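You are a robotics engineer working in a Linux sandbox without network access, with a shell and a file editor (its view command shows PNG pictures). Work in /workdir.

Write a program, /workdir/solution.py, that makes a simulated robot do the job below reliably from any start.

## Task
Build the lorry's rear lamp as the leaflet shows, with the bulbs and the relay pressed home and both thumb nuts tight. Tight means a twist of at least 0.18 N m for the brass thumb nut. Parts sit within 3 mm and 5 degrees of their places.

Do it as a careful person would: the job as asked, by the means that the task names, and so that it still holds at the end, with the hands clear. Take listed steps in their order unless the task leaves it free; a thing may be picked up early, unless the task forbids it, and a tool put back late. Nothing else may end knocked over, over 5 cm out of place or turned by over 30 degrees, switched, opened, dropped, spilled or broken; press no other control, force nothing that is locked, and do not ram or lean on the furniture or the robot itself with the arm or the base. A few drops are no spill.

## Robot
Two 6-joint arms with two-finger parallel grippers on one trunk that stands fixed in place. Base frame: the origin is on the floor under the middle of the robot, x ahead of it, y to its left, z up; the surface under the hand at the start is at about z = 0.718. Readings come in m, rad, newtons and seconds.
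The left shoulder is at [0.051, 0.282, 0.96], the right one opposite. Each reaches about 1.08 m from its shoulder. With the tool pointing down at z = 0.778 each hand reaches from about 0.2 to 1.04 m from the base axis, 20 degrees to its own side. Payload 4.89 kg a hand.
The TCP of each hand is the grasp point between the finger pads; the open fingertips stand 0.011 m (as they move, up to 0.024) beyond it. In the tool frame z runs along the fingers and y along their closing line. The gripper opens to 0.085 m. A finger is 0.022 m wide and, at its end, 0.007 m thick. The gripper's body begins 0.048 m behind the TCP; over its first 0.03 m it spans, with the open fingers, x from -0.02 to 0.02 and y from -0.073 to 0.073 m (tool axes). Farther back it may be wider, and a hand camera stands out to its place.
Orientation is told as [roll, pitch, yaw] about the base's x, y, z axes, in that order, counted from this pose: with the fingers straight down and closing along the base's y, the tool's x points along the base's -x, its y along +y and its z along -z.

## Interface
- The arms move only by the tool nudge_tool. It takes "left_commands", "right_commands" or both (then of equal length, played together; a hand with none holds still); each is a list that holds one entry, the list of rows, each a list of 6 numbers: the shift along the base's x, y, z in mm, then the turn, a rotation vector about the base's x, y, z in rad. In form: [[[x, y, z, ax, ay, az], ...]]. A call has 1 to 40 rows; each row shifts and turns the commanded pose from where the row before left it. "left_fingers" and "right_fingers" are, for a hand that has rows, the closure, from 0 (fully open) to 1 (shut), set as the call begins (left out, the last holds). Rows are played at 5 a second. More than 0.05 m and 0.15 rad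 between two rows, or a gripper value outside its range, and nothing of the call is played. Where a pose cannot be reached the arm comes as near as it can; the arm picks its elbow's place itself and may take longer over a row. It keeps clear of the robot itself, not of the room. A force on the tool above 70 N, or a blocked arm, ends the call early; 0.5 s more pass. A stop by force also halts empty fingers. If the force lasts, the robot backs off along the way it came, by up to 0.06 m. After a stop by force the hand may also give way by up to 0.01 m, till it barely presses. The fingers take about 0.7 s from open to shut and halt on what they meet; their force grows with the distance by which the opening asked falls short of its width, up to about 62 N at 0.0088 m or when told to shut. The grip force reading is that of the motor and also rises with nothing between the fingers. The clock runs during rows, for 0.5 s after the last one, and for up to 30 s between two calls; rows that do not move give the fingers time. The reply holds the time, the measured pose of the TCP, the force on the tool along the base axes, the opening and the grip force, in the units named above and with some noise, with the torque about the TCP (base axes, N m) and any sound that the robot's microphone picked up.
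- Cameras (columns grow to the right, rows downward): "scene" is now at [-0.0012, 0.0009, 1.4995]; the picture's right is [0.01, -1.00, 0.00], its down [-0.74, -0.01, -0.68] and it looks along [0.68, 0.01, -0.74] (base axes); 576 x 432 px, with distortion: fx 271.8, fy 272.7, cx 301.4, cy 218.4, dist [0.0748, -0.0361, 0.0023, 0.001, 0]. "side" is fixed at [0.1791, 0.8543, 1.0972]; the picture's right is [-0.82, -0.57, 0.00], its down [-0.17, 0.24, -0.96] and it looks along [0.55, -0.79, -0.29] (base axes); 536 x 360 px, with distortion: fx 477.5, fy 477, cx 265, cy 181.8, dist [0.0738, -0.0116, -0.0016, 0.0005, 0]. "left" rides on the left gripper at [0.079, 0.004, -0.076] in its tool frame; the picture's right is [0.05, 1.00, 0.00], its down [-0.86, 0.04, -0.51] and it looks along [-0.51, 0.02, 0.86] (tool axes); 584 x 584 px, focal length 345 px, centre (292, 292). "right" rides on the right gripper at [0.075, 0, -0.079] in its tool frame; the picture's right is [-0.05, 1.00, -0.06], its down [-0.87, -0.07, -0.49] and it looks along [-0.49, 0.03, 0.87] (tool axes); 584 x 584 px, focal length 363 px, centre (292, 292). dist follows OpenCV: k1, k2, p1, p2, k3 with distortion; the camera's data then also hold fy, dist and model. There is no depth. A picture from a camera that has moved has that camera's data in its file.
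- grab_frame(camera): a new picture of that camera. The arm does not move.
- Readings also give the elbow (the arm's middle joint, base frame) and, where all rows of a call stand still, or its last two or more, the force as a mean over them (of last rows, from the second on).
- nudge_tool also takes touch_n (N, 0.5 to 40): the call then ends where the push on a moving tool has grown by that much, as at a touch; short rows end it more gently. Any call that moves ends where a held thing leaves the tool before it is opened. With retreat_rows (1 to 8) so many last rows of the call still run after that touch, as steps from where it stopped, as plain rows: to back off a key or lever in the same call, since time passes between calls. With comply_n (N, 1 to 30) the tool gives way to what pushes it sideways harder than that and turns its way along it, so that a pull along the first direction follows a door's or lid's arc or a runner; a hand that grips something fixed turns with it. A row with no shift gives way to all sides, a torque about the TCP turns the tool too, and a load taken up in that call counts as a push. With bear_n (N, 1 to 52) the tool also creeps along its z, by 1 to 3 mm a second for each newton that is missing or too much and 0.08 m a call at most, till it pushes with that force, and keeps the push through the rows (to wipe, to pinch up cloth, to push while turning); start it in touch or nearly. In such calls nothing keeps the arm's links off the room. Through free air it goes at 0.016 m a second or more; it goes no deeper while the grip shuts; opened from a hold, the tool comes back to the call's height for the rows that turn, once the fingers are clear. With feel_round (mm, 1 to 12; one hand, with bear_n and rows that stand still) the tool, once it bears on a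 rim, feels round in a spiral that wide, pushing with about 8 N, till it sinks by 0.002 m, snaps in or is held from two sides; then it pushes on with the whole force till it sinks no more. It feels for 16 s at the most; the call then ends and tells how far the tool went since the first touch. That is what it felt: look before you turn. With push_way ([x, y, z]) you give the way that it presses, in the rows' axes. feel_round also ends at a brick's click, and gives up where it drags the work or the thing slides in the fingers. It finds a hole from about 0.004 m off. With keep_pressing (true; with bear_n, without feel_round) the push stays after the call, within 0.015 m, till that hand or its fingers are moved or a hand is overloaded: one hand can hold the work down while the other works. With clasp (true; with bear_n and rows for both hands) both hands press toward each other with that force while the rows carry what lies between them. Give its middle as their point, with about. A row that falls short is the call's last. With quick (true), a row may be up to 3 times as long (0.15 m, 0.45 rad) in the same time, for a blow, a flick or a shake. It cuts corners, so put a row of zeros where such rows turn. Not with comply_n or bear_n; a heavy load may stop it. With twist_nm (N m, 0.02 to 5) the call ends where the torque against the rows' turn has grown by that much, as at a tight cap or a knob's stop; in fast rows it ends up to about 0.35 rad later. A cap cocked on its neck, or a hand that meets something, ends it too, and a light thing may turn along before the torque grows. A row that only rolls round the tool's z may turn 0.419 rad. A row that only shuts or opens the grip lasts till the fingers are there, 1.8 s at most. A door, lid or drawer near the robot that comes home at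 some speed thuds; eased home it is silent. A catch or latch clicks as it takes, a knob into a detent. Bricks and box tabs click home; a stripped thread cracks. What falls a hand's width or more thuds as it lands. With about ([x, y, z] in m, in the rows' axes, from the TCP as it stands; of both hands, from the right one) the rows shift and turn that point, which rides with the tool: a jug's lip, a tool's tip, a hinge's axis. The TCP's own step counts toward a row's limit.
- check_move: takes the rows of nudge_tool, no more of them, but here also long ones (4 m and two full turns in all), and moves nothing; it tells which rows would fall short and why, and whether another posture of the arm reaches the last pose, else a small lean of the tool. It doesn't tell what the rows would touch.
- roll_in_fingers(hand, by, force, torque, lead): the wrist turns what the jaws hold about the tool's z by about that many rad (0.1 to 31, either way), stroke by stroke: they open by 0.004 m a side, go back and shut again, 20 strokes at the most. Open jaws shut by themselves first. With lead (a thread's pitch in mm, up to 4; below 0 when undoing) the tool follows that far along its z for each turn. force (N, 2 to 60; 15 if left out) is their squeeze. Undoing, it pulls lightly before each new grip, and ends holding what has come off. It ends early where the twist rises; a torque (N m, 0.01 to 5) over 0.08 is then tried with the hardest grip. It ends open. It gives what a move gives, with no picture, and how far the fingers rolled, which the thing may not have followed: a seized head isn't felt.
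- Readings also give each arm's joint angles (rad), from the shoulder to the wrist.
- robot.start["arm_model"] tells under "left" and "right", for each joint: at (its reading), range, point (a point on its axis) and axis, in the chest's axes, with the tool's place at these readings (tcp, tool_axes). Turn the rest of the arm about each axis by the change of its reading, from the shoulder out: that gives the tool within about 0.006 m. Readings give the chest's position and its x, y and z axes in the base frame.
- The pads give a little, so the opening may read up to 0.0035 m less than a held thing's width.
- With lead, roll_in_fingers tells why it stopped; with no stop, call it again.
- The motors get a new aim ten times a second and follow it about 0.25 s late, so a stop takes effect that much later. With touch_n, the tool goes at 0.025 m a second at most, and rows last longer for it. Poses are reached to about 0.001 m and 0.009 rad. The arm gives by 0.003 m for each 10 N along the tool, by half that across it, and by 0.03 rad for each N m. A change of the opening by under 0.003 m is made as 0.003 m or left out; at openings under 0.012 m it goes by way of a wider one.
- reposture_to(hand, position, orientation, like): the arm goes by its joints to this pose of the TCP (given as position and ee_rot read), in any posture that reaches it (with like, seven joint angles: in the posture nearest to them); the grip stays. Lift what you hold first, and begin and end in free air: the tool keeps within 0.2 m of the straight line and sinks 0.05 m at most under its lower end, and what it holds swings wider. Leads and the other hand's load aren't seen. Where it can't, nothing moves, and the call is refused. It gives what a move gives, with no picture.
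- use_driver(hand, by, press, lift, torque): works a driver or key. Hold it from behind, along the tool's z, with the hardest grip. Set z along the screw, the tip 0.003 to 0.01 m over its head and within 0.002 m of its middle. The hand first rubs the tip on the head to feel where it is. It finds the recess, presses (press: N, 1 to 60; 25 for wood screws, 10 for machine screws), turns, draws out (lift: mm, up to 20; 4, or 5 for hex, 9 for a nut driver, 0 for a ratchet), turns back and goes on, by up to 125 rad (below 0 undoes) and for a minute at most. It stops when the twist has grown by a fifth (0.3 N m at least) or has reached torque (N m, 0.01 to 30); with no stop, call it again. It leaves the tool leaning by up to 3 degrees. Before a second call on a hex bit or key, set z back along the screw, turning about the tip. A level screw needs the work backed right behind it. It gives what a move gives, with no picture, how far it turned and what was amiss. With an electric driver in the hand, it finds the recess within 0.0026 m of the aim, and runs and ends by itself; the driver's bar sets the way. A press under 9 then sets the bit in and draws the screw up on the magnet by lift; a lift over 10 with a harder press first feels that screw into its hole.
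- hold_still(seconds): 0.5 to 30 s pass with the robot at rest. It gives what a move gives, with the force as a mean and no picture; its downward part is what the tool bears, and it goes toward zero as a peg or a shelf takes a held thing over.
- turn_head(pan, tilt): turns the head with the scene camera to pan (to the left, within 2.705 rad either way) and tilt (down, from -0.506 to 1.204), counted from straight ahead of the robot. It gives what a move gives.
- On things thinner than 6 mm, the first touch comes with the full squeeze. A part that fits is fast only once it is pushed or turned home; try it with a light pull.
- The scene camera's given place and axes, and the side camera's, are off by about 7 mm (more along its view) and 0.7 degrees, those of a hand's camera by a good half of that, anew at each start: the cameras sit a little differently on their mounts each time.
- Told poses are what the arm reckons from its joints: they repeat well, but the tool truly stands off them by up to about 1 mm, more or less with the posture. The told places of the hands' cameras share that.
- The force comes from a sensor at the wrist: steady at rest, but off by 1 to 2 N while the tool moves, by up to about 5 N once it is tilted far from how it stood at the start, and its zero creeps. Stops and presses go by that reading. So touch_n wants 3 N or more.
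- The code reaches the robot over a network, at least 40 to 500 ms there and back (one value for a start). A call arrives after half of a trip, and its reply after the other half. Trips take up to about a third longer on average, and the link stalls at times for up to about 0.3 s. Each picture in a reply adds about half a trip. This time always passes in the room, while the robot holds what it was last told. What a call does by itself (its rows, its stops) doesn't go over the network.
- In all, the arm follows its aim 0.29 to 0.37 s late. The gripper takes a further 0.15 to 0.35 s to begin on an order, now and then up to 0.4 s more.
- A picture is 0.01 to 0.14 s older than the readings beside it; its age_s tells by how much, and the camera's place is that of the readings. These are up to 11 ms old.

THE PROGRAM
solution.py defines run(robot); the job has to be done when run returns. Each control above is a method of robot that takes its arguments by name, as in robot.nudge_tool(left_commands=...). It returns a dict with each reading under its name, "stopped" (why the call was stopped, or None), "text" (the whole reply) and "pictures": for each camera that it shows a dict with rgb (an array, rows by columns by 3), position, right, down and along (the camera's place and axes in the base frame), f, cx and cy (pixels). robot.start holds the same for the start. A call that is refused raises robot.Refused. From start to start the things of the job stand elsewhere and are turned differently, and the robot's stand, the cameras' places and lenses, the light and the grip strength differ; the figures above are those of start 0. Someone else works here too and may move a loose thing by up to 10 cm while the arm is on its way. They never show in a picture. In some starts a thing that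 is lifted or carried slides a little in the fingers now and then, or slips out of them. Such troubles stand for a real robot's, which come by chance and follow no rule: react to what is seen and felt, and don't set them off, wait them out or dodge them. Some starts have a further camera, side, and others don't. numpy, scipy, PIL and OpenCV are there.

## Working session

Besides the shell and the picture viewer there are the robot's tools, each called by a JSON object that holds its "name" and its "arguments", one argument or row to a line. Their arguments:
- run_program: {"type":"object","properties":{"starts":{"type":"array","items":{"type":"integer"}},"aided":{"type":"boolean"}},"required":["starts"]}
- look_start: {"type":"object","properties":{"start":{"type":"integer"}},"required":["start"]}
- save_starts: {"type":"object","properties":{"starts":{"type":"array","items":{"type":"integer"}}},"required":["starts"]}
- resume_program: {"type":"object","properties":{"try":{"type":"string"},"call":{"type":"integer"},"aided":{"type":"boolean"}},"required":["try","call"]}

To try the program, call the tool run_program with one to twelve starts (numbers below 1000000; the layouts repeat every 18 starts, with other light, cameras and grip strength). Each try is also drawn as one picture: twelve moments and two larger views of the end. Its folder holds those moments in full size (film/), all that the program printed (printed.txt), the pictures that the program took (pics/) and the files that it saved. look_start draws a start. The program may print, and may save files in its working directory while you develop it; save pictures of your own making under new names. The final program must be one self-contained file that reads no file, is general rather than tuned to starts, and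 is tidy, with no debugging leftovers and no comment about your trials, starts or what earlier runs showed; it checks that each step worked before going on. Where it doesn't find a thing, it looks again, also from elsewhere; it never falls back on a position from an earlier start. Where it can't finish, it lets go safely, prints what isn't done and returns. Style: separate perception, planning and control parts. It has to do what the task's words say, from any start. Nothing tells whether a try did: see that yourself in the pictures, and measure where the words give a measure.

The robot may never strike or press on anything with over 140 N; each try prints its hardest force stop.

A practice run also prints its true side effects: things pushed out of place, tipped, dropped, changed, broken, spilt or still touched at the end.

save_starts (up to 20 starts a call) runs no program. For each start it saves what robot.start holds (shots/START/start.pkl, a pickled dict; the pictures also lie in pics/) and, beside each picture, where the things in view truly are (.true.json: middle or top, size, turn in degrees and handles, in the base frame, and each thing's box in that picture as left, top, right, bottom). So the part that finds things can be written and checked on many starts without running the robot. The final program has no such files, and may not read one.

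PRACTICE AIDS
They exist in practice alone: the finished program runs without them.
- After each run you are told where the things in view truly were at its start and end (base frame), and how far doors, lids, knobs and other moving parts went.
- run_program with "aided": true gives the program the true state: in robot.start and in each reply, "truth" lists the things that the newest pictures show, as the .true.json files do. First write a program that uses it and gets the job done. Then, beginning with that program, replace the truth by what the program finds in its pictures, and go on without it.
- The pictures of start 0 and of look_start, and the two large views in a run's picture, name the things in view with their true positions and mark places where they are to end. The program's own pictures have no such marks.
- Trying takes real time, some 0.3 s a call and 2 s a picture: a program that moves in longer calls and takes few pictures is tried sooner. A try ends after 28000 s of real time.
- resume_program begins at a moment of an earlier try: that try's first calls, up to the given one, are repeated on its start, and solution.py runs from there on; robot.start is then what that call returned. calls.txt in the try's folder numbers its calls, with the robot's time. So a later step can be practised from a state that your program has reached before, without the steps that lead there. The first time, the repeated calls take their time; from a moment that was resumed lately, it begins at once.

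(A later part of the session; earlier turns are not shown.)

```bash
cd /workdir; ls; wc -l src/*.py dev/*; cat src/a_head.py src/b_shapes.py
```

```text
__pycache__
dev
dump.py
pics
runs
shots
solution.py
src
start0
    99 src/a_head.py
   284 src/b_shapes.py
   197 src/c_edges.py
   190 src/d_site.py
   206 src/e_parts.py
   110 src/g_reach.py
   142 src/h_plans.py
   125 src/k_control.py
   121 src/m_scout.py
   180 src/n_fitter.py
    49 src/z_job.py
    52 dev/base.py
     9 dev/cal.pkl
    67 dev/cal0.py
     2 dev/cals.txt
    30 dev/e1.py
    21 dev/e2.py
    40 dev/e3.py
    30 dev/e4.py
    39 dev/e5.py
    69 dev/e6.py
    32 dev/e7.py
    41 dev/fake.py
    19 dev/lay.py
     1 dev/lg.sh
    87 dev/lib.py
    27 dev/logger.py
    27 dev/m1.py
    57 dev/m2.py
    31 dev/m3.py
    15 dev/m4.py
     1 dev/mk.sh
    12 dev/mkcal.py
     7 dev/mkds.py
    16 dev/mont.py
     7 dev/sh.py
    15 dev/t1.py
    15 dev/t10.py
    32 dev/t11.py
    16 dev/t12.py
    15 dev/t2.py
     9 dev/t3.py
     8 dev/t4.py
     8 dev/t5.py
    23 dev/t6.py
     8 dev/t7.py
    16 dev/t8.py
    29 dev/t9.py
    15 dev/tr.py
    59 dev/trace.py
     6 dev/u1.py
    14 dev/u2.py
    16 dev/u3.py
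    10 dev/u4.py
    21 dev/u5.py
    14 dev/u6.py
    12 dev/u7.py
    20 dev/u8.py
     8 dev/u9.py
    42 dev/x.py
  2873 total
"""Builds the lorry's rear lamp: reflectors, bulbs, lenses, bezel, thumb nuts, relay.

The file has five parts: geometry and the kit's shapes, perception, planning, control and the job.
Lengths are metres; the kit's drawings are in millimetres and are scaled to the kit as it is seen.
"""
import functools
import itertools
from collections import namedtuple

import cv2
import numpy as np
from scipy import ndimage, optimize
from scipy.spatial.transform import Rotation

MM = 0.001
DEG = np.pi / 180
EX, EY, EZ = np.eye(3)


# ======================================================================================
# Geometry
# ======================================================================================

def unit(v):
    return v / np.maximum(np.linalg.norm(v, axis=-1, keepdims=True), 1e-12)


def norm(v):
    return float(np.linalg.norm(v))


def cross(a, b):
    return np.array([a[1] * b[2] - a[2] * b[1], a[2] * b[0] - a[0] * b[2], a[0] * b[1] - a[1] * b[0]])


def flat(v):
    return np.asarray(v) * [1, 1, 0]


def heading(angle):
    return np.array([np.cos(angle), np.sin(angle), 0.0])


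def bearing(v):
    return float(np.arctan2(v[1], v[0]))


def wrap(angle):
    return (angle + np.pi) % (2 * np.pi) - np.pi


def turn(rotvec):
    return cv2.Rodrigues(np.asarray(rotvec, float))[0]


def rotvec_of(matrix):
    return Rotation.from_matrix(matrix).as_rotvec()


def angle_between(a, b):
    return float(np.arctan2(norm(cross(a, b)), np.dot(a, b)))


def swing(a, b):
    """The smallest rotation that takes direction a to direction b."""
    axis = cross(a, b)
    if norm(axis) < 1e-9:
        axis = cross(a, EX if abs(a[0]) < 0.9 else EY)
    return turn(unit(axis) * angle_between(a, b))


class Pose:
    """A place p and axes R (columns)."""

    def __init__(self, p=(0, 0, 0), R=np.eye(3)):
        self.p, self.R = np.array(p, float), np.array(R, float)

    x = property(lambda self: self.R[:, 0])
    y = property(lambda self: self.R[:, 1])
    z = property(lambda self: self.R[:, 2])

    def __matmul__(self, other):
        return Pose(self.p + self.R @ other.p, self.R @ other.R)

    def inverse(self):
        return Pose(-self.R.T @ self.p, self.R.T)

    def to_world(self, points):
        return np.asarray(points) @ self.R.T + self.p

    def to_local(self, points):
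        return (np.asarray(points) - self.p) @ self.R

    def shifted(self, by):
        return Pose(self.p + by, self.R)

    def turned(self, R, about=None):
        about = self.p if about is None else about
        return Pose(about + R @ (self.p - about), R @ self.R)


# ======================================================================================
# The kit and the hand as shapes
# ======================================================================================

def ring(radius, z, x=0.0, y=0.0, count=48):
    a = np.linspace(0, 2 * np.pi, count + 1)
    return np.column_stack([x + radius * np.cos(a), y + radius * np.sin(a), np.full(count + 1, float(z))])


def lathe(*profile):
    return np.vstack([ring(radius, z) for radius, z in profile])


def block(xs, ys, zs):
    return np.array(list(itertools.product(xs, ys, zs)), float)


def oblong(x, y, half_x, half_y, z):
    return np.array([(x + i * half_x, y + j * half_y, z) for i, j in ((-1, -1), (1, -1), (1, 1), (-1, 1), (-1, -1))])


def rounded_block(half_x, half_y, low, high, radius):
    ball = unit(block((-1, -0.4, 0, 0.4, 1), (-1, -0.4, 0, 0.4, 1), (-1, -0.4, 0, 0.4, 1)))
    core = np.array([half_x, half_y, (high - low) / 2]) - radius
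    return np.vstack([corner * core + radius * ball[(ball * corner >= 0).all(1)]
                      for corner in block((-1, 1), (-1, 1), (-1, 1))]) + EZ * (low + high) / 2


def inside_hull(hull, uv, margin):
    """Which pixels lie deeper than the margin inside a convex polygon."""
    sides = unit(np.roll(hull, -1, 0) - hull)
    inward = np.column_stack([-sides[:, 1], sides[:, 0]])
    return (uv @ inward.T - (hull * inward).sum(1)).min(1) > margin


class Shape:
    """Convex solids, which give a silhouette, and marks: edge lines that show from the side they face."""

    def __init__(self, size, solids=(), marks=(), middle=(0, 0, 0)):
        self.solids = [np.asarray(solid, float) * size for solid in solids]
        self.marks = [(np.asarray(line, float) * size, facing) for line, facing in marks]
        self.middle = np.array(middle, float) * size

    def edge_points(self, pose, view, spacing):
        """Points about `spacing` pixels apart on the edges, and the edges' directions, in the shape's axes."""
        eye = pose.to_local(view.eye.p)
        lines, hulls = [], []
        for solid in self.solids:
            uv = view.project(pose.to_world(solid))
            order = cv2.convexHull(uv.astype(np.float32), returnPoints=False)[:, 0]
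            hulls.append(uv[order])
            lines.append(solid[np.r_[order, order[0]]])
        lines += [line for line, facing in self.marks if unit(eye - line.mean(0)) @ facing > 0.12]
        points, directions = [np.zeros((0, 3))], [np.zeros((0, 3))]
        for index, line in enumerate(lines):
            uv = view.project(pose.to_world(line))
            length = np.r_[0, np.cumsum(np.minimum(np.linalg.norm(np.diff(uv, axis=0), axis=1), 900) + 1e-9)]
            at = np.interp(np.arange(spacing / 2, length[-1], spacing), length, np.arange(len(line)))
            piece = np.minimum(at.astype(int), len(line) - 2)
            along = line[piece + 1] - line[piece]
            here = line[piece] + along * (at - piece)[:, None]
            keep = np.full(len(here), True)
            if index < len(hulls) and len(hulls) > 1:
                pixels = view.project(pose.to_world(here))
                for hull in hulls[:index] + hulls[index + 1:]:
                    keep &= ~inside_hull(hull, pixels, 0.0)
            points.append(here[keep])
            directions.append(unit(along[keep]))
        return np.vstack(points), np.vstack(directions)


class Solid:
    """A box, or a cylinder along z, by the pose of its middle and its half sizes."""

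    def __init__(self, pose, half, is_round=False):
        self.pose, self.half, self.is_round = pose, np.array(half, float), is_round
        self.top = pose.p[2] + np.abs(pose.R[2]) @ self.half

    @classmethod
    def box(cls, extents, size=1.0):
        return cls(Pose(np.mean(extents, 1) * size), np.ptp(extents, axis=1) * size / 2)

    @classmethod
    def cylinder(cls, radius, heights, size, at=(0, 0)):
        return cls(Pose(np.r_[at, np.mean(heights)] * size), np.r_[radius, radius, np.ptp(heights) / 2] * size, True)

    def placed(self, frame, margin=0.0):
        return Solid(frame @ self.pose, self.half + margin, self.is_round)

    def corners(self):
        rim = ring(1, 0, count=12)[:-1] if self.is_round else block((-1, 1), (-1, 1), (0,))
        return self.pose.to_world(np.vstack([rim - EZ, rim + EZ]) * self.half)


class Obstacles:
    """Solids to keep clear of."""

    def __init__(self, solids):
        self.p, self.R = (np.array([getattr(solid.pose, key) for solid in solids]) for key in "pR")
        self.half, self.is_round, self.top = (np.array([getattr(solid, key) for solid in solids])
                                              for key in ("half", "is_round", "top"))

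    def distances(self, points, above=-np.inf):
        """Each point's distance from the nearest solid whose top is above that height; below zero inside one."""
        middle = points.mean(0)
        reach = np.linalg.norm(points - middle, axis=1).max()
        outside = np.abs(np.einsum("si,sij->sj", middle - self.p, self.R)) - self.half
        near = (np.linalg.norm(np.maximum(outside, 0), axis=1) < reach + 0.05) & (self.top > above)
        if not near.any():
            return np.full(len(points), 0.05)
        q, is_round = np.abs((points - self.p[near, None]) @ self.R[near]), self.is_round[near]
        q[is_round, :, 0], q[is_round, :, 1] = np.hypot(q[is_round, :, 0], q[is_round, :, 1]), 0
        q -= self.half[near, None]
        return (np.sqrt((np.maximum(q, 0) ** 2).sum(-1)) + np.minimum(q.max(-1), 0)).min(0)


OPEN = 0.085
TOOL_DOWN = np.diag([-1.0, 1.0, -1.0])


def fingertip(opening):
    """How far the fingertips stand beyond the TCP."""
    return np.sqrt(0.05715 ** 2 - (opening / 2 - 0.0056) ** 2) - 0.0332


def finger_sections(opening):
    """Cross-sections of one finger from its tip to the palm: z, half width, inner y, outer y in tool axes."""
    half, tip = opening / 2, fingertip(opening)
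    drawn = MM * np.array([(0, 11, 0, 7.5), (-8, 11, 0, 11), (-37, 11, 0, 14), (-39, 19.5, 0, 16), (-46, 19.5, -2, 32)])
    return np.vstack([drawn + [tip, 0, half, half], (-0.085, 0.0195, 0.008, 0.052 + half / 2)])


def hand_pieces(opening, margin=0.0012):
    """Convex pieces that cover the fingers and the palm, in tool axes."""
    slices = [block((-x - margin, x + margin), (inner - margin, outer + margin), (z + margin,))
              for z, x, inner, outer in finger_sections(opening)]
    fingers = [np.vstack(pair) * [1, side, 1] for pair in zip(slices, slices[1:]) for side in (1, -1)]
    return fingers + [block((-0.022, 0.022), (-0.05, 0.05), (-0.085, -0.055))]


SOCKETS = [(-80, 24), (0, 24), (80, 24)]
LENS_COLOURS = ["amber", "red", "white"]
STUDS = [(-146.5, 24), (146.5, 24)]
RELAY_SOCKET = (40, -42)
RACK_HOLES = [(-250, -35), (-250, 24), (-250, 83)]
POCKET = (340, 140)
TABLE = ((-1500, 1500), (-1500, 1500), (-100, -24))
BOARD = ((-390, 390), (-96, 204), (-24, -15))
RACK = ((-266.5, -233.5), (-52, 100), (-15, 1))
POCKET_BLOCK = ((320, 360), (120, 160), (-15, 0))
PLATE = ((-165, 165), (-66, 66), (-15, 0))
RIBS = [((x - 5, x + 5), (125, 185), (-15, -5)) for x in (-80, 80)]
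RELAY_BLOCK = ((22, 58), (-60, -24), (0, 8))
SOCKET_TOP, STUD_TOP, RELAY_SEAT = 19, 27, 8
GLOBE, BULB_TOP, RELAY_TOP, BLADES = 34, 47, 30, 11
LEAFLET_SLOPE = 60 * DEG


Grip = namedtuple("Grip", "pose width cost")


def grips_across(size, width, height, limits, pads, leans=(0, 12, 24, 35, 45, 55, 90, 135, 180), spins=(0,)):
    """Grips that close squarely across a part's axis at about this height, with the hand leaning off that axis.

    `pads` lists how far the fingertips reach past the axis and how far they are set aside towards the part's top.
    They stay within the limits of height. A grip's pose is that of the tool in the part's axes.
    """
    grips = []
    for spin, lean, (depth, aside) in itertools.product(spins, np.union1d(leans, np.negative(leans)) * DEG, pads):
        R = turn(EZ * spin * DEG) @ turn(EY * lean) @ TOOL_DOWN
        tip = EZ * height * size + R @ [aside if lean > 0 else -aside, 0, depth] * MM
        corner = 0.011 * abs(np.sin(lean))
        if np.cos(lean) > 0.1:
            tip[2] = max(tip[2], limits[0] * size + corner)
        elif np.cos(lean) < -0.1:
            tip[2] = min(tip[2], limits[1] * size - corner)
        cost = 0.15 * (pads[0][0] - depth) + 0.06 * abs(aside) + 0.5 * max(5 - abs(depth), 0) ** 2
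        grips.append(Grip(Pose(tip - R[:, 2] * fingertip(width * size), R), width * size, cost))
    return grips


def grips_along(rest, size):
    """Grips from above and from end to end, for a bulb that lies against something."""
    grips = []
    for skew, aside in ((0, 0), (0, 4), (0, -4), (12, -4), (-12, 4), (24, -5), (-24, 5)):
        width = (14.2 + 33.5 * np.cos(skew * DEG) + 7 * abs(np.sin(skew * DEG))) * size
        over = rest.inverse() @ Pose(R=turn(EZ * (skew - 90) * DEG))
        place = (aside * MM, 13 * size - width / 2, 3 * MM + fingertip(width))
        grips += [Grip(over @ Pose(place, turn(EZ * spin) @ TOOL_DOWN), width, 1.5) for spin in (0, np.pi)]
    return grips


class Kind:
    """One kind of part. Its origin is the middle of its foot, and z is its axis.

    `body` lists the solids that it fills. `tilts` are the angles between its axis and the vertical at which it
    rests on a level surface, the usual one first, and `yaws` are those at which it then looks different.
    A turn about its axis by `symmetry` degrees leaves it as it was.
    """

    def __init__(self, name, shape, body, grips, tilts, yaws=range(0, 360, 30), symmetry=15):
        self.name, self.shape, self.body, self.grips, self.tilts, self.yaws = name, shape, body, grips, tilts, yaws
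        self.spins = [Pose(R=turn(EZ * spin * DEG)) for spin in range(0, 360, symmetry)]
        self.is_round = all(solid.is_round for solid in body)
        self.points = np.vstack([solid.corners() for solid in body])
        self.radius = np.linalg.norm(self.points - shape.middle, axis=1).max()
        self.height = self.points[:, 2].max()

    def middle(self, pose):
        return pose.to_world(self.shape.middle)

    def resting(self, R, floor=np.zeros(3)):
        """The pose with these axes whose lowest point is on the floor and whose middle is over that point of it."""
        return Pose(floor - flat(R @ self.shape.middle) - EZ * (self.points @ R[2]).min(), R)

    def rests(self, tilts):
        return [self.resting(turn(EZ * yaw * DEG) @ turn(EY * tilt * DEG))
                for tilt in tilts for yaw in ([0] if self.is_round and tilt % 180 == 0 else self.yaws)]


class Kit:
    """The kit's shapes at one scale.

    The housing's origin is the middle of its plate's top, with x to the right and y away from the robot;
    the board with its racks is drawn as it lies under the housing at the start.
    """

    def __init__(self, scale):
        self.scale = scale
        self.mm = size = scale * MM

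        def drums(*steps):
            return [Solid.cylinder(radius, heights, size) for radius, heights in steps]

        def faces(way, *rings):
            return [(ring(*circle), way * EZ) for circle in rings]

        self.housing = Shape(size, [rounded_block(165, 66, -15, 0.2, 2.4)],
                             faces(1, *[(8.25, SOCKET_TOP, *at) for at in SOCKETS])
                             + [(oblong(*RELAY_SOCKET, 18, 18, RELAY_SEAT), EZ)])

        shape = Shape(size, [lathe((24.9, 0), (24.9, 24.6), (24.2, 25.8))],
                      faces(1, (23.4, 26)) + faces(0.135, (10.6, 1.5)) + faces(-1, (10.6, 0), (24.9, 0)), (0, 0, 20))
        grips = grips_across(size, 49.6, 16, (3, 23), [(10, 0), (6, 4)])
        self.reflector = Kind("reflector", shape, drums((25, (0, 26))), grips, (0, 180, 90))

        shape = Shape(size, [lathe((31.5, 0), (31.5, 3.5)), lathe((27.5, 3.5), (27.5, 52.2), (21.5, 55.6))],
                      faces(0.2, (10, 56.2), (20, 56.2)) + faces(-1, (25.5, 0), (31.5, 0)), (0, 0, 40))
        grips = grips_across(size, 55, 34, (8, 53), [(14, 0), (6, 4)])
        self.lens = Kind("lens", shape, drums((31.5, (0, 4)), (27.5, (4, 56))), grips, (0, 180, 94.5))

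        shape = Shape(size, [lathe((13, 5), (13, 14.6))],
                      faces(1, (13, 14.6), (3, 14.8)) + faces(-1, (9, 0), (3, 0), (13, 5)), (0, 0, 10))
        grips = grips_across(size, 26, 10, (3.5, 12.5), [(6, 0), (6, 4), (6, -4)])
        self.nut = Kind("thumb nut", shape, drums((9, (0, 5)), (13, (5, 15))), grips, (0, 180, 90))

        globe = lathe((7.5, 19), (11.5, 26.5), (13, GLOBE), (11.5, 41), (7, 45.5), (1, BULB_TOP))
        self.globe = Shape(size, [globe], middle=(0, 0, GLOBE))
        shape = Shape(size, [globe, lathe((5.5, 0), (7.5, 2), (7.5, 19.5))],
                      faces(99, (7.5, 19)) + faces(-99, (7.5, 19)), (0, 0, GLOBE))
        grips = grips_across(size, 25.2, GLOBE, (0, 99), [(8, 0), (8, 4), (7.5, -4), (6, -5), (4.5, 0), (3, 0)],
                             (0, 25, 35, 45, 55, 80, 100))
        grips += grips_across(size, 15, 7, (-9, 99), [(4.5, 0)], (55, 80, 100, 125))
        self.bulb = Kind("bulb", shape, drums((6.7, (0, BULB_TOP)), (11, (26, 41)), (12.4, (32, 36))), grips, (80, 172))
        self.bulb.grips += grips_along(self.bulb.rests(self.bulb.tilts)[0], size)

        cube = rounded_block(14, 14, 0, RELAY_TOP, 2)
        blades = [((x - dx, x + dx), (y - dy, y + dy), (-BLADES, 0))
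                  for x, y, dx, dy in ((-7.5, 2, 0.5, 3.15), (7.5, 2, 0.5, 3.15), (0, -7.5, 3.15, 0.5))]
        self.blades = Shape(size, [block(*blade) for blade in blades])
        body = [Solid.box(box, size) for box in [((-14, 14), (-14, 14), (0, RELAY_TOP))] + blades]
        grips = grips_across(size, 28, 17, (3.5, 27), [(9, 0), (4, 0), (-4, 0)], spins=(0, 90, 180, 270))
        shape = Shape(size, [cube], middle=(0, 0, 15))
        self.relay = Kind("relay", shape, body, grips, (90, 180, 0), range(0, 90, 18), 360)

        tab = np.array([(114, -13.5, 10), (160, -13.5, 10), (160, 13.5, 10), (114, 13.5, 10)])
        marks = faces(1, *[(radius, 10, x) for x, _ in SOCKETS for radius in (28.8, 34.2)],
                      *[(4.4, 10, x) for x, _ in STUDS]) + [(tab, EZ), (tab * [-1, 1, 1], EZ)]
        body = [Solid.cylinder(36, (0, 10), size, (x, 0)) for x, _ in SOCKETS]
        body.append(Solid.box(((-160, 160), (-13.5, 13.5), (0, 10)), size))
        grips = grips_across(size, 72, 5, (-1, 10), [(6, 4), (3, 4)], (0, 10, 20, 30), range(-45, 46, 15))
        self.bezel = Kind("bezel", Shape(size, [], marks, (0, 0, 5)), body, grips, (0,), range(0, 180, 4), 180)
```

```bash
cd /workdir; cat src/c_edges.py src/d_site.py
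```

```text
# ======================================================================================
# Perception: pictures and the fitting of shapes to their edges
# ======================================================================================

def sample(image, uv):
    """Bilinear look-up at pixel places of any array shape; zero outside the image."""
    places = np.ascontiguousarray(uv, np.float32).reshape(-1, 2)
    count = len(places)
    places = np.pad(places, ((0, -count % 1024 or 1024 * (count == 0)), (0, 0)))
    values = cv2.remap(image, places.reshape(-1, 1024, 2), None, cv2.INTER_LINEAR)
    return values.reshape((-1,) + image.shape[2:])[:count].reshape(np.shape(uv)[:-1] + image.shape[2:])


def blur(image, sigma):
    return cv2.GaussianBlur(image, (0, 0), sigma) if sigma else image


def edge_field(rgb):
    """Sharp edges as (cos 2a, sin 2a) of their normal's angle a, near length 1 whatever their contrast."""
    r, g, b = np.moveaxis(rgb.astype(np.float32), 2, 0)
    xx = xy = yy = 0
    for channel in ((r + g + b) / 3, (r - b) / 2, (2 * g - r - b) / 4):
        band = blur(channel, 0.9) - 0.8 * blur(channel, 3.0)
        gx, gy = (cv2.Scharr(band, cv2.CV_32F, i, 1 - i) / 32 for i in (1, 0))
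        grain = np.hypot(np.percentile(np.hypot(gx, gy)[:len(gx) // 2], 40), 0.15) ** 2
        xx, xy, yy = xx + gx * gx / grain, xy + gx * gy / grain, yy + gy * gy / grain
    strength = (xx + yy).astype(np.float32)
    peak = cv2.dilate(strength, cv2.getStructuringElement(cv2.MORPH_ELLIPSE, (5, 5)))
    return (np.dstack([xx - yy, 2 * xy]) / (peak + 30)[..., None]).astype(np.float32)


class View:
    """One picture with its camera. `clear` is 1 where the hand's own fingers don't hide the room."""

    def __init__(self, picture, mount_error=Pose(), tool=None, opening=None):
        self.rgb = np.ascontiguousarray(picture["rgb"])
        axes = np.array([picture["right"], picture["down"], picture["along"]], float).T
        self.told = Pose(picture["position"], Rotation.from_matrix(axes).as_matrix())
        self.eye = self.told @ mount_error
        self.f = np.array([picture["f"], picture.get("fy", picture["f"])], float)
        self.centre = np.array([picture["cx"], picture["cy"]]) - 0.5
        self.distortion = picture.get("dist")
        self.tool, self.opening = tool, opening
        self.clear = np.zeros(self.rgb.shape[:2], np.uint8)
        self._edges = {}
        self.mask_hand()

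    def mask_hand(self):
        self.clear[3:-3, 3:-3] = 1
        if self.tool is not None:
            for piece in hand_pieces(self.opening):
                self.hide(self.tool.to_world(piece))

    def hide(self, points):
        """Leaves out the part of the picture that the hull of these points covers."""
        points = points[self.depth(points) > 0.01]
        if len(points) > 2:
            hull = cv2.convexHull(np.clip(self.project(points), -9000, 9000).round().astype(np.int32))
            cv2.fillConvexPoly(self.clear, hull, 0)

    def depth(self, points):
        return (points - self.eye.p) @ self.eye.z

    def project(self, points):
        q = self.eye.to_local(points)
        xy = q[..., :2] / np.maximum(q[..., 2:], 1e-4)
        if self.distortion is not None:
            r2 = np.minimum((xy * xy).sum(-1, keepdims=True), 2.5)
            xy = xy * (1 + self.distortion[0] * r2 + self.distortion[1] * r2 * r2)
        return xy * self.f + self.centre

    def sees(self, points):
        return sample(self.clear, self.project(points)) > 0

    def colours(self, points):
        return sample(self.rgb, self.project(points)).astype(np.float32)

    def edges(self, spread=0.0):
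        if spread not in self._edges:
            self._edges[spread] = (blur(self.edges(), spread) * np.float32(np.hypot(1, spread)) if spread
                                   else edge_field(self.rgb))
        return self._edges[spread]


class Outline:
    """The visible edges of a shape in one view: points in the room, their pixels and picture normals."""

    def __init__(self, shape, pose, view, spacing=2.5, whole=False):
        local, along = shape.edge_points(pose, view, spacing)
        points = pose.to_world(local)
        uv = view.project(points)
        tangent = unit(view.project(pose.to_world(local + 1e-4 * along)) - uv)
        keep = np.full(len(uv), True) if whole else sample(view.clear, uv) > 0
        self.view, self.share = view, keep.mean() if len(keep) else 0.0
        self.points, self.uv = points[keep], uv[keep]
        self.normal = tangent[keep][:, ::-1] * [1, -1]
        nx, ny = self.normal.T
        self.code = np.stack([nx * nx - ny * ny, 2 * nx * ny], -1).astype(np.float32)

    def evidence(self, uv, spread=0.0):
        return (sample(self.view.edges(spread), uv) * self.code).sum(-1)

    def support(self, evidence):
        """The mean evidence in the direction of edge that has the least, so that stripes don't pass for a part."""
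        weights = np.exp(2 * self.code @ ring(1, 0, count=6)[:-1, :2].T).astype(np.float32)
        return (evidence @ (weights / weights.sum(0))).min(-1)

    def pull(self):
        """Pixels along the normal for each metre that a point moves along the base axes."""
        eye = self.view.eye
        q = eye.to_local(self.points)
        n = self.normal * self.view.f
        return np.column_stack([n, -(n * q[:, :2]).sum(1) / q[:, 2]]) / q[:, 2:] @ eye.R.T


def match(shape, pose, views):
    """How well the pictures' edges bear the shape out, from about 0 to 1."""
    lines = [line for line in (Outline(shape, pose, view) for view in views) if line.share > 0.25]
    if not lines:
        return 0.0
    scores = [line.support(line.evidence(line.uv)) for line in lines]
    return float(np.average(scores, weights=[line.share for line in lines]))


def scan(shape, pose, views, shifts, spread=1.0, spacing=5.0):
    """The match for each of many small shifts of the pose."""
    total, weight = np.zeros(len(shifts)), np.full(len(shifts), 0.2)
    for view in views:
        line = Outline(shape, pose, view, spacing, whole=True)
        if len(line.uv):
            slopes = np.array([view.project(line.points + MM * axis) - line.uv for axis in np.eye(3)]) / MM
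            uv = (shifts.astype(np.float32) @ slopes.reshape(3, -1).astype(np.float32)).reshape(len(shifts), -1, 2)
            uv += line.uv.astype(np.float32)
            seen = sample(view.clear, uv)
            total += line.support(line.evidence(uv, spread) * seen)
            weight += seen.mean(1)
    return total / weight


def freedoms(shifts=(), turns=()):
    """Ways in which a fit may move a pose; each vector's length is how far it is expected to."""
    return np.array([np.r_[v, 0, 0, 0] for v in shifts] + [np.r_[0, 0, 0, v] for v in turns], float).T


def solve_on_edges(lines, jacobian, state, window):
    """One robust step for unknowns with unit priors: each outline point goes to its likeliest edge."""
    offsets = np.arange(-2.5 * window - 1, 2.5 * window + 1.1, 1.0)
    profile = np.hstack([line.evidence(line.uv + offsets[:, None, None] * line.normal) for line in lines]).T
    before, here, after = profile[:, :-2], profile[:, 1:-1], profile[:, 2:]
    height = np.where((here >= before) & (here > after) & (here > 0.1), here, 0)
    place = offsets[1:-1] + np.clip(0.5 * (after - before) / np.maximum(2 * here - before - after, 1e-6), -0.5, 0.5)
    rows, step = np.arange(len(profile)), np.zeros(len(state))
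    for width in window * np.array([1.0, 0.8, 0.6, 0.5]):
        miss = place - (jacobian @ step)[:, None]
        liking = height / (1 + (miss / width) ** 2)
        best = liking.argmax(1)
        weighted = jacobian.T * liking[rows, best] ** 2 / (1 + window ** 2)
        step = np.linalg.solve(weighted @ jacobian + np.eye(len(state)), weighted @ place[rows, best] - state)
    return step


def fit(shape, pose, views, free, windows=(3.0, 2.0, 1.3, 1.0), about=None):
    """Moves the pose within its freedoms until the outline lies on the edges. Gives the pose and its match."""
    start, state = pose, np.zeros(free.shape[1])
    about = pose.to_world(shape.middle) if about is None else about
    for window in windows:
        lines = [line for line in (Outline(shape, pose, view) for view in views) if len(line.uv) > 8]
        if not lines:
            return pose, 0.0
        pulls, points = np.vstack([line.pull() for line in lines]), np.vstack([line.points for line in lines])
        jacobian = np.hstack([pulls, np.cross(points - about - (free @ state)[:3], pulls)]) @ free
        state = state + solve_on_edges(lines, jacobian, state, window)
        twist = free @ state
        pose = start.turned(turn(twist[3:]), about).shifted(twist[:3])
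    return pose, match(shape, pose, views)


def lattice(*reaches):
    """All sums of steps along the given (direction, reach, step) triples."""
    runs = [np.outer(np.arange(-int(reach / step), int(reach / step) + 1) * step, way) for way, reach, step in reaches]
    total = np.zeros((1, 3))
    for run_ in runs:
        total = (total[:, None] + run_[None]).reshape(-1, 3)
    return total


def search(shape, guesses, views, shifts, free, tries=3, spread=1.0, spacing=5.0):
    """Scans round each guess, fits the best few and gives the best pose with its match."""
    peaks = []
    for guess in guesses:
        scores = scan(shape, guess, views, shifts, spread, spacing)
        peaks.append((scores.max(), guess.shifted(shifts[scores.argmax()])))
    peaks.sort(key=lambda peak: -peak[0])
    fits = [fit(shape, pose, views, free(pose) if callable(free) else free) for _, pose in peaks[:tries]]
    return max(fits, key=lambda found: found[1])


# ======================================================================================
# Perception: the housing, and the hand cameras' true mounts
# ======================================================================================

def floor_grid(frame, xs, ys, step):
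    """Points of a level grid in a frame, as an image with the frame's y along its rows."""
    x, y = np.meshgrid(np.arange(*xs, step), np.arange(*ys, step))
    return frame.to_world(np.stack([x, y, np.zeros_like(x)], -1))


def spot_housing(view, height):
    """The dark housing on its wooden board in a wide picture: a rough pose and how well it matches."""
    step, best = 0.004, (None, -1.0)
    local = floor_grid(Pose(), (-0.42, 0.42), (-0.14, 0.2), step) / (0.97 * MM)

    def within(box):
        return ((local[..., :2] > [box[0][0], box[1][0]]) & (local[..., :2] < [box[0][1], box[1][1]])).all(-1)

    pattern = np.dstack([within(BOARD) & ~within(PLATE), ~within(PLATE)]).astype(np.float32)
    for yaw in np.arange(-120, -59, 1.5) * DEG:
        frame = Pose((0.7, 0, height), turn(EZ * yaw))
        grid = floor_grid(frame, (-0.8, 0.8), (-0.45, 0.5), step)
        red, green, blue = np.moveaxis(np.log(view.colours(grid) + 25), 2, 0)
        warm = np.clip(2 * (red - blue - np.median(red - blue)), 0, 1)
        light = np.clip(1 + 2 * (green - np.median(green)), 0, 1)
        scores = cv2.matchTemplate(np.dstack([warm, light]), pattern, cv2.TM_CCOEFF_NORMED)
        _, score, _, (column, row) = cv2.minMaxLoc(scores)
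        if score > best[1]:
            best = Pose(grid[row, column] + frame.R @ [0.42, 0.14, 0], frame.R), score
    return best


def housing_in(view, kit, guess, reach):
    """The housing as one picture alone shows it."""
    ray = unit(guess.p - view.eye.p)
    guesses = [guess.turned(turn(EZ * yaw * DEG)).shifted(ray * depth * MM)
               for yaw in (-3, -1.5, 0, 1.5, 3) for depth in range(-30, 31, 6)]
    shifts = lattice((guess.x, reach, 2.5 * MM), (guess.y, reach, 2.5 * MM))
    pose, _ = search(kit.housing, guesses, [view], shifts, freedoms(0.02 * np.eye(3), 0.03 * np.eye(3)),
                     spread=2.5, spacing=12)
    return fit(kit.housing, pose, [view], freedoms(0.02 * np.eye(3), 0.03 * np.eye(3)))


def calibrate(views, guess):
    """Finds the one camera mount, housing pose and kit scale that explain all pictures of the housing.

    Gives the mount's error, the pose, the scale and each picture's match.
    """
    kit = Kit(0.97)
    sigma = np.r_[[0.01] * 3, [0.02] * 3, [0.1] * 3, 0.2, 0.1]

    def unpack(state):
        v = state * sigma
        return Pose(v[:3], turn(v[3:6])), guess.turned(turn(EZ * v[9])).shifted(v[6:9]), kit.scale * (1 + v[10])

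    def misses(state, lines, drawn):
        mount, pose, scale = unpack(state)
        for view in views:
            view.eye = view.told @ mount
        return np.concatenate([((line.view.project(pose.to_world(points * scale)) - line.uv) * line.normal).sum(1)
                               for line, points in zip(lines, drawn)])

    alone = [(view, *housing_in(view, kit, guess, 0.04)) for view in views]
    alone = [(Outline(kit.housing, pose, view, 10), pose) for view, pose, score in alone if score > 0.4]
    if len(alone) < 4:
        return Pose(), guess, kit.scale, np.zeros(len(views))
    drawn = [pose.to_local(line.points) / kit.scale for line, pose in alone]
    state = np.zeros(len(sigma))
    for loss in ("soft_l1", "cauchy"):
        state = optimize.least_squares(misses, state, args=([line for line, _ in alone], drawn), loss=loss).x
    for window in (3.0, 2.0, 1.3, 1.0, None):
        mount, pose, scale = unpack(state)
        shape = Kit(scale).housing
        for view in views:
            view.eye = view.told @ mount
            view.mask_hand()
        if window:
            lines = [Outline(shape, pose, view) for view in views]
            drawn = [pose.to_local(line.points) / scale for line in lines]
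            jacobian = np.column_stack([misses(state + 1e-4 * way, lines, drawn) / 1e-4 for way in np.eye(len(state))])
            state = state + solve_on_edges(lines, jacobian, state, window)
    return mount, pose, scale, np.array([match(shape, pose, [view]) for view in views])


class Place:
    """Where a part comes to rest. The other figures are heights above that pose.

    The part enters its seat at `rim`, is safely in below `inside`, is let go at `release` and is fast at `home`.
    """

    def __init__(self, pose, rim=0.0, inside=0.02, release=0.0, home=0.0):
        self.pose, self.rim, self.inside, self.release, self.home = pose, rim, inside, release, home

    def at(self, height):
        return self.pose.shifted(EZ * height)


class Site:
    """The table as far as it is known: the board, the housing on it, the things round them and the kit's parts."""

    def __init__(self, frame, kit):
        self.frame, self.housing, self.kit = frame, frame, kit
        self.parts = ([Part(kit.bezel)] + [Part(kit.lens, colour) for colour in LENS_COLOURS] + [Part(kit.relay, "blue")]
                      + [Part(kind) for kind in [kit.reflector] * 3 + [kit.nut] * 2 + [kit.bulb] * 3])
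        behind_board = self.at(0, BOARD[1][1], TABLE[2][1]) @ Pose(R=turn(EX * LEAFLET_SLOPE))
        self.others = [Solid.box(((-280, 280), (0, 330), (-200, 0)), MM).placed(behind_board)]
        self.bench = [Solid.box(box, kit.mm).placed(frame) for box in [TABLE, BOARD, RACK, POCKET_BLOCK] + RIBS]
        self.body = ([Solid.box(box, kit.mm) for box in (PLATE, RELAY_BLOCK)]
                     + [Solid.cylinder(10.4, (0, SOCKET_TOP), kit.mm, at) for at in SOCKETS]
                     + [Solid.cylinder(3, (0, STUD_TOP), kit.mm, at) for at in STUDS])

        def seats(spots, rest, **heights):
            return [Place(self.at(*spot, rest), **{name: (z - rest) * kit.mm for name, z in heights.items()})
                    for spot in spots]

        self.seats = {kit.reflector: seats(SOCKETS, 0, rim=SOCKET_TOP, inside=11),
                      kit.bulb: seats(SOCKETS, 2.5, rim=SOCKET_TOP, inside=7.5, release=10, home=0.5),
                      kit.lens: seats(SOCKETS, 0, rim=26, inside=16),
                      kit.bezel: seats(SOCKETS[1:2], 4, rim=56, inside=36),
                      kit.nut: seats(STUDS, 20.7, rim=STUD_TOP, inside=24.5, home=14),
                      kit.relay: seats([RELAY_SOCKET], 13.5, rim=RELAY_SEAT + BLADES, inside=16, home=RELAY_SEAT + 0.5)}
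        self.holders = {kit.bulb: [self.at(*hole, -12) for hole in RACK_HOLES], kit.relay: [self.at(*POCKET)]}

    def move_housing(self, pose):
        """Notes the housing's new pose, and moves its seats and what is in them along."""
        motion, self.housing = pose @ self.housing.inverse(), pose
        for thing in itertools.chain(*self.seats.values(), (part for part in self.parts if part.seated)):
            thing.pose = motion @ thing.pose

    def sockets(self, kind):
        """The poses at which something holds a part of this kind upright."""
        seated = [seat.at(height) for seat in self.seats[kind] for height in {0, seat.home}]
        return self.holders.get(kind, []) + seated

    def at(self, x, y, z=0):
        """The pose at these millimetres of the kit's drawing."""
        return Pose(self.frame.to_world(np.r_[x, y, z] * self.kit.mm), self.frame.R)

    def floor(self, points):
        """The points of the table, the board or the housing's plate that lie under these."""
        height = self.at(0, 0, TABLE[2][1]).p[2]
        for frame, (xs, ys, zs) in ((self.frame, BOARD), (self.housing, PLATE)):
            q = frame.to_local(points)[..., :2] / self.kit.mm
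            over = ((q > (xs[0], ys[0])) & (q < (xs[1], ys[1]))).all(-1)
            height = np.where(over, frame.p[2] + zs[1] * self.kit.mm, height)
        return flat(points) + height[..., None] * EZ

    def obstacles(self, without=None):
        return Obstacles(self.bench + self.others + [solid.placed(self.housing) for solid in self.body]
                         + [solid for part in self.parts if part is not without for solid in part.solids()])

    def skyline(self):
        """Obstacles that hold wherever the loose parts are."""
        return Obstacles(self.others + [Solid.box((*TABLE[:2], (-100, 56)), self.kit.mm).placed(self.frame)])


def housing_near(site, views, reach):
    """The housing's pose if the pictures show it within this reach of where it last was, or else None."""
    last = site.housing
    guesses = [last.turned(turn(yaw)) for yaw in lattice((EZ, 4 * reach, 1.5 * DEG))]
    free = freedoms([0.005 * EX, 0.005 * EY], [0.03 * EZ])
    pose, score = search(site.kit.housing, guesses, views, lattice((EX, reach, 0.003), (EY, reach, 0.003)), free, 3, 2.5, 14)
    return pose if score > 0.3 else None


def find_leaflet(site, views):
    """The leaflet on its stand behind the board, as a solid."""
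    sheet = Shape(MM, [], [(oblong(0, 150, 210, 150, 0), EZ)], (0, 100, 0))
    foot = site.at(0, BOARD[1][1] + 30)
    guesses = [foot @ Pose(R=turn(EZ * yaw * DEG) @ turn(EX * LEAFLET_SLOPE)) for yaw in range(-8, 9)]
    free = freedoms([0.01 * EX, 0.01 * EY], [0.02 * EZ])
    pose, _ = search(sheet, guesses, views, lattice((foot.x, 0.08, 0.004), (foot.y, 0.04, 0.003)), free, 3, 2.0, 15)
    return Solid.box(((-215, 215), (-10, 310), (-200, 5)), MM).placed(pose)


def find_cloth(site, view):
    """The teal cloth that lies beside the board, as slices: low ones to its hem and high ones within."""
    step = 0.012
    grid = floor_grid(site.at(0, 0, TABLE[2][1]), (-0.8, 0.8), (-0.35, 0.35), step)
    red, green, blue = np.moveaxis(np.log(view.colours(grid + 0.015 * EZ) + 10), 2, 0)
    teal = (green - red - np.median(green - red) > 0.25) & (np.abs(green - blue - np.median(green - blue)) < 0.25)
    inward = ndimage.distance_transform_edt(ndimage.binary_opening(ndimage.binary_closing(teal), iterations=2))
    solids = []
    for inset, height in ((0, 0.025), (2, 0.065)):
        for row, columns in ndimage.find_objects(ndimage.label(inward > inset, [[0] * 3, [1] * 3, [0] * 3])[0]):
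            cells = grid[row, columns][0]
            solids.append(Solid(Pose(cells.mean(0), site.frame.R), (len(cells) * step / 2, step / 2, height)))
    return solids
```

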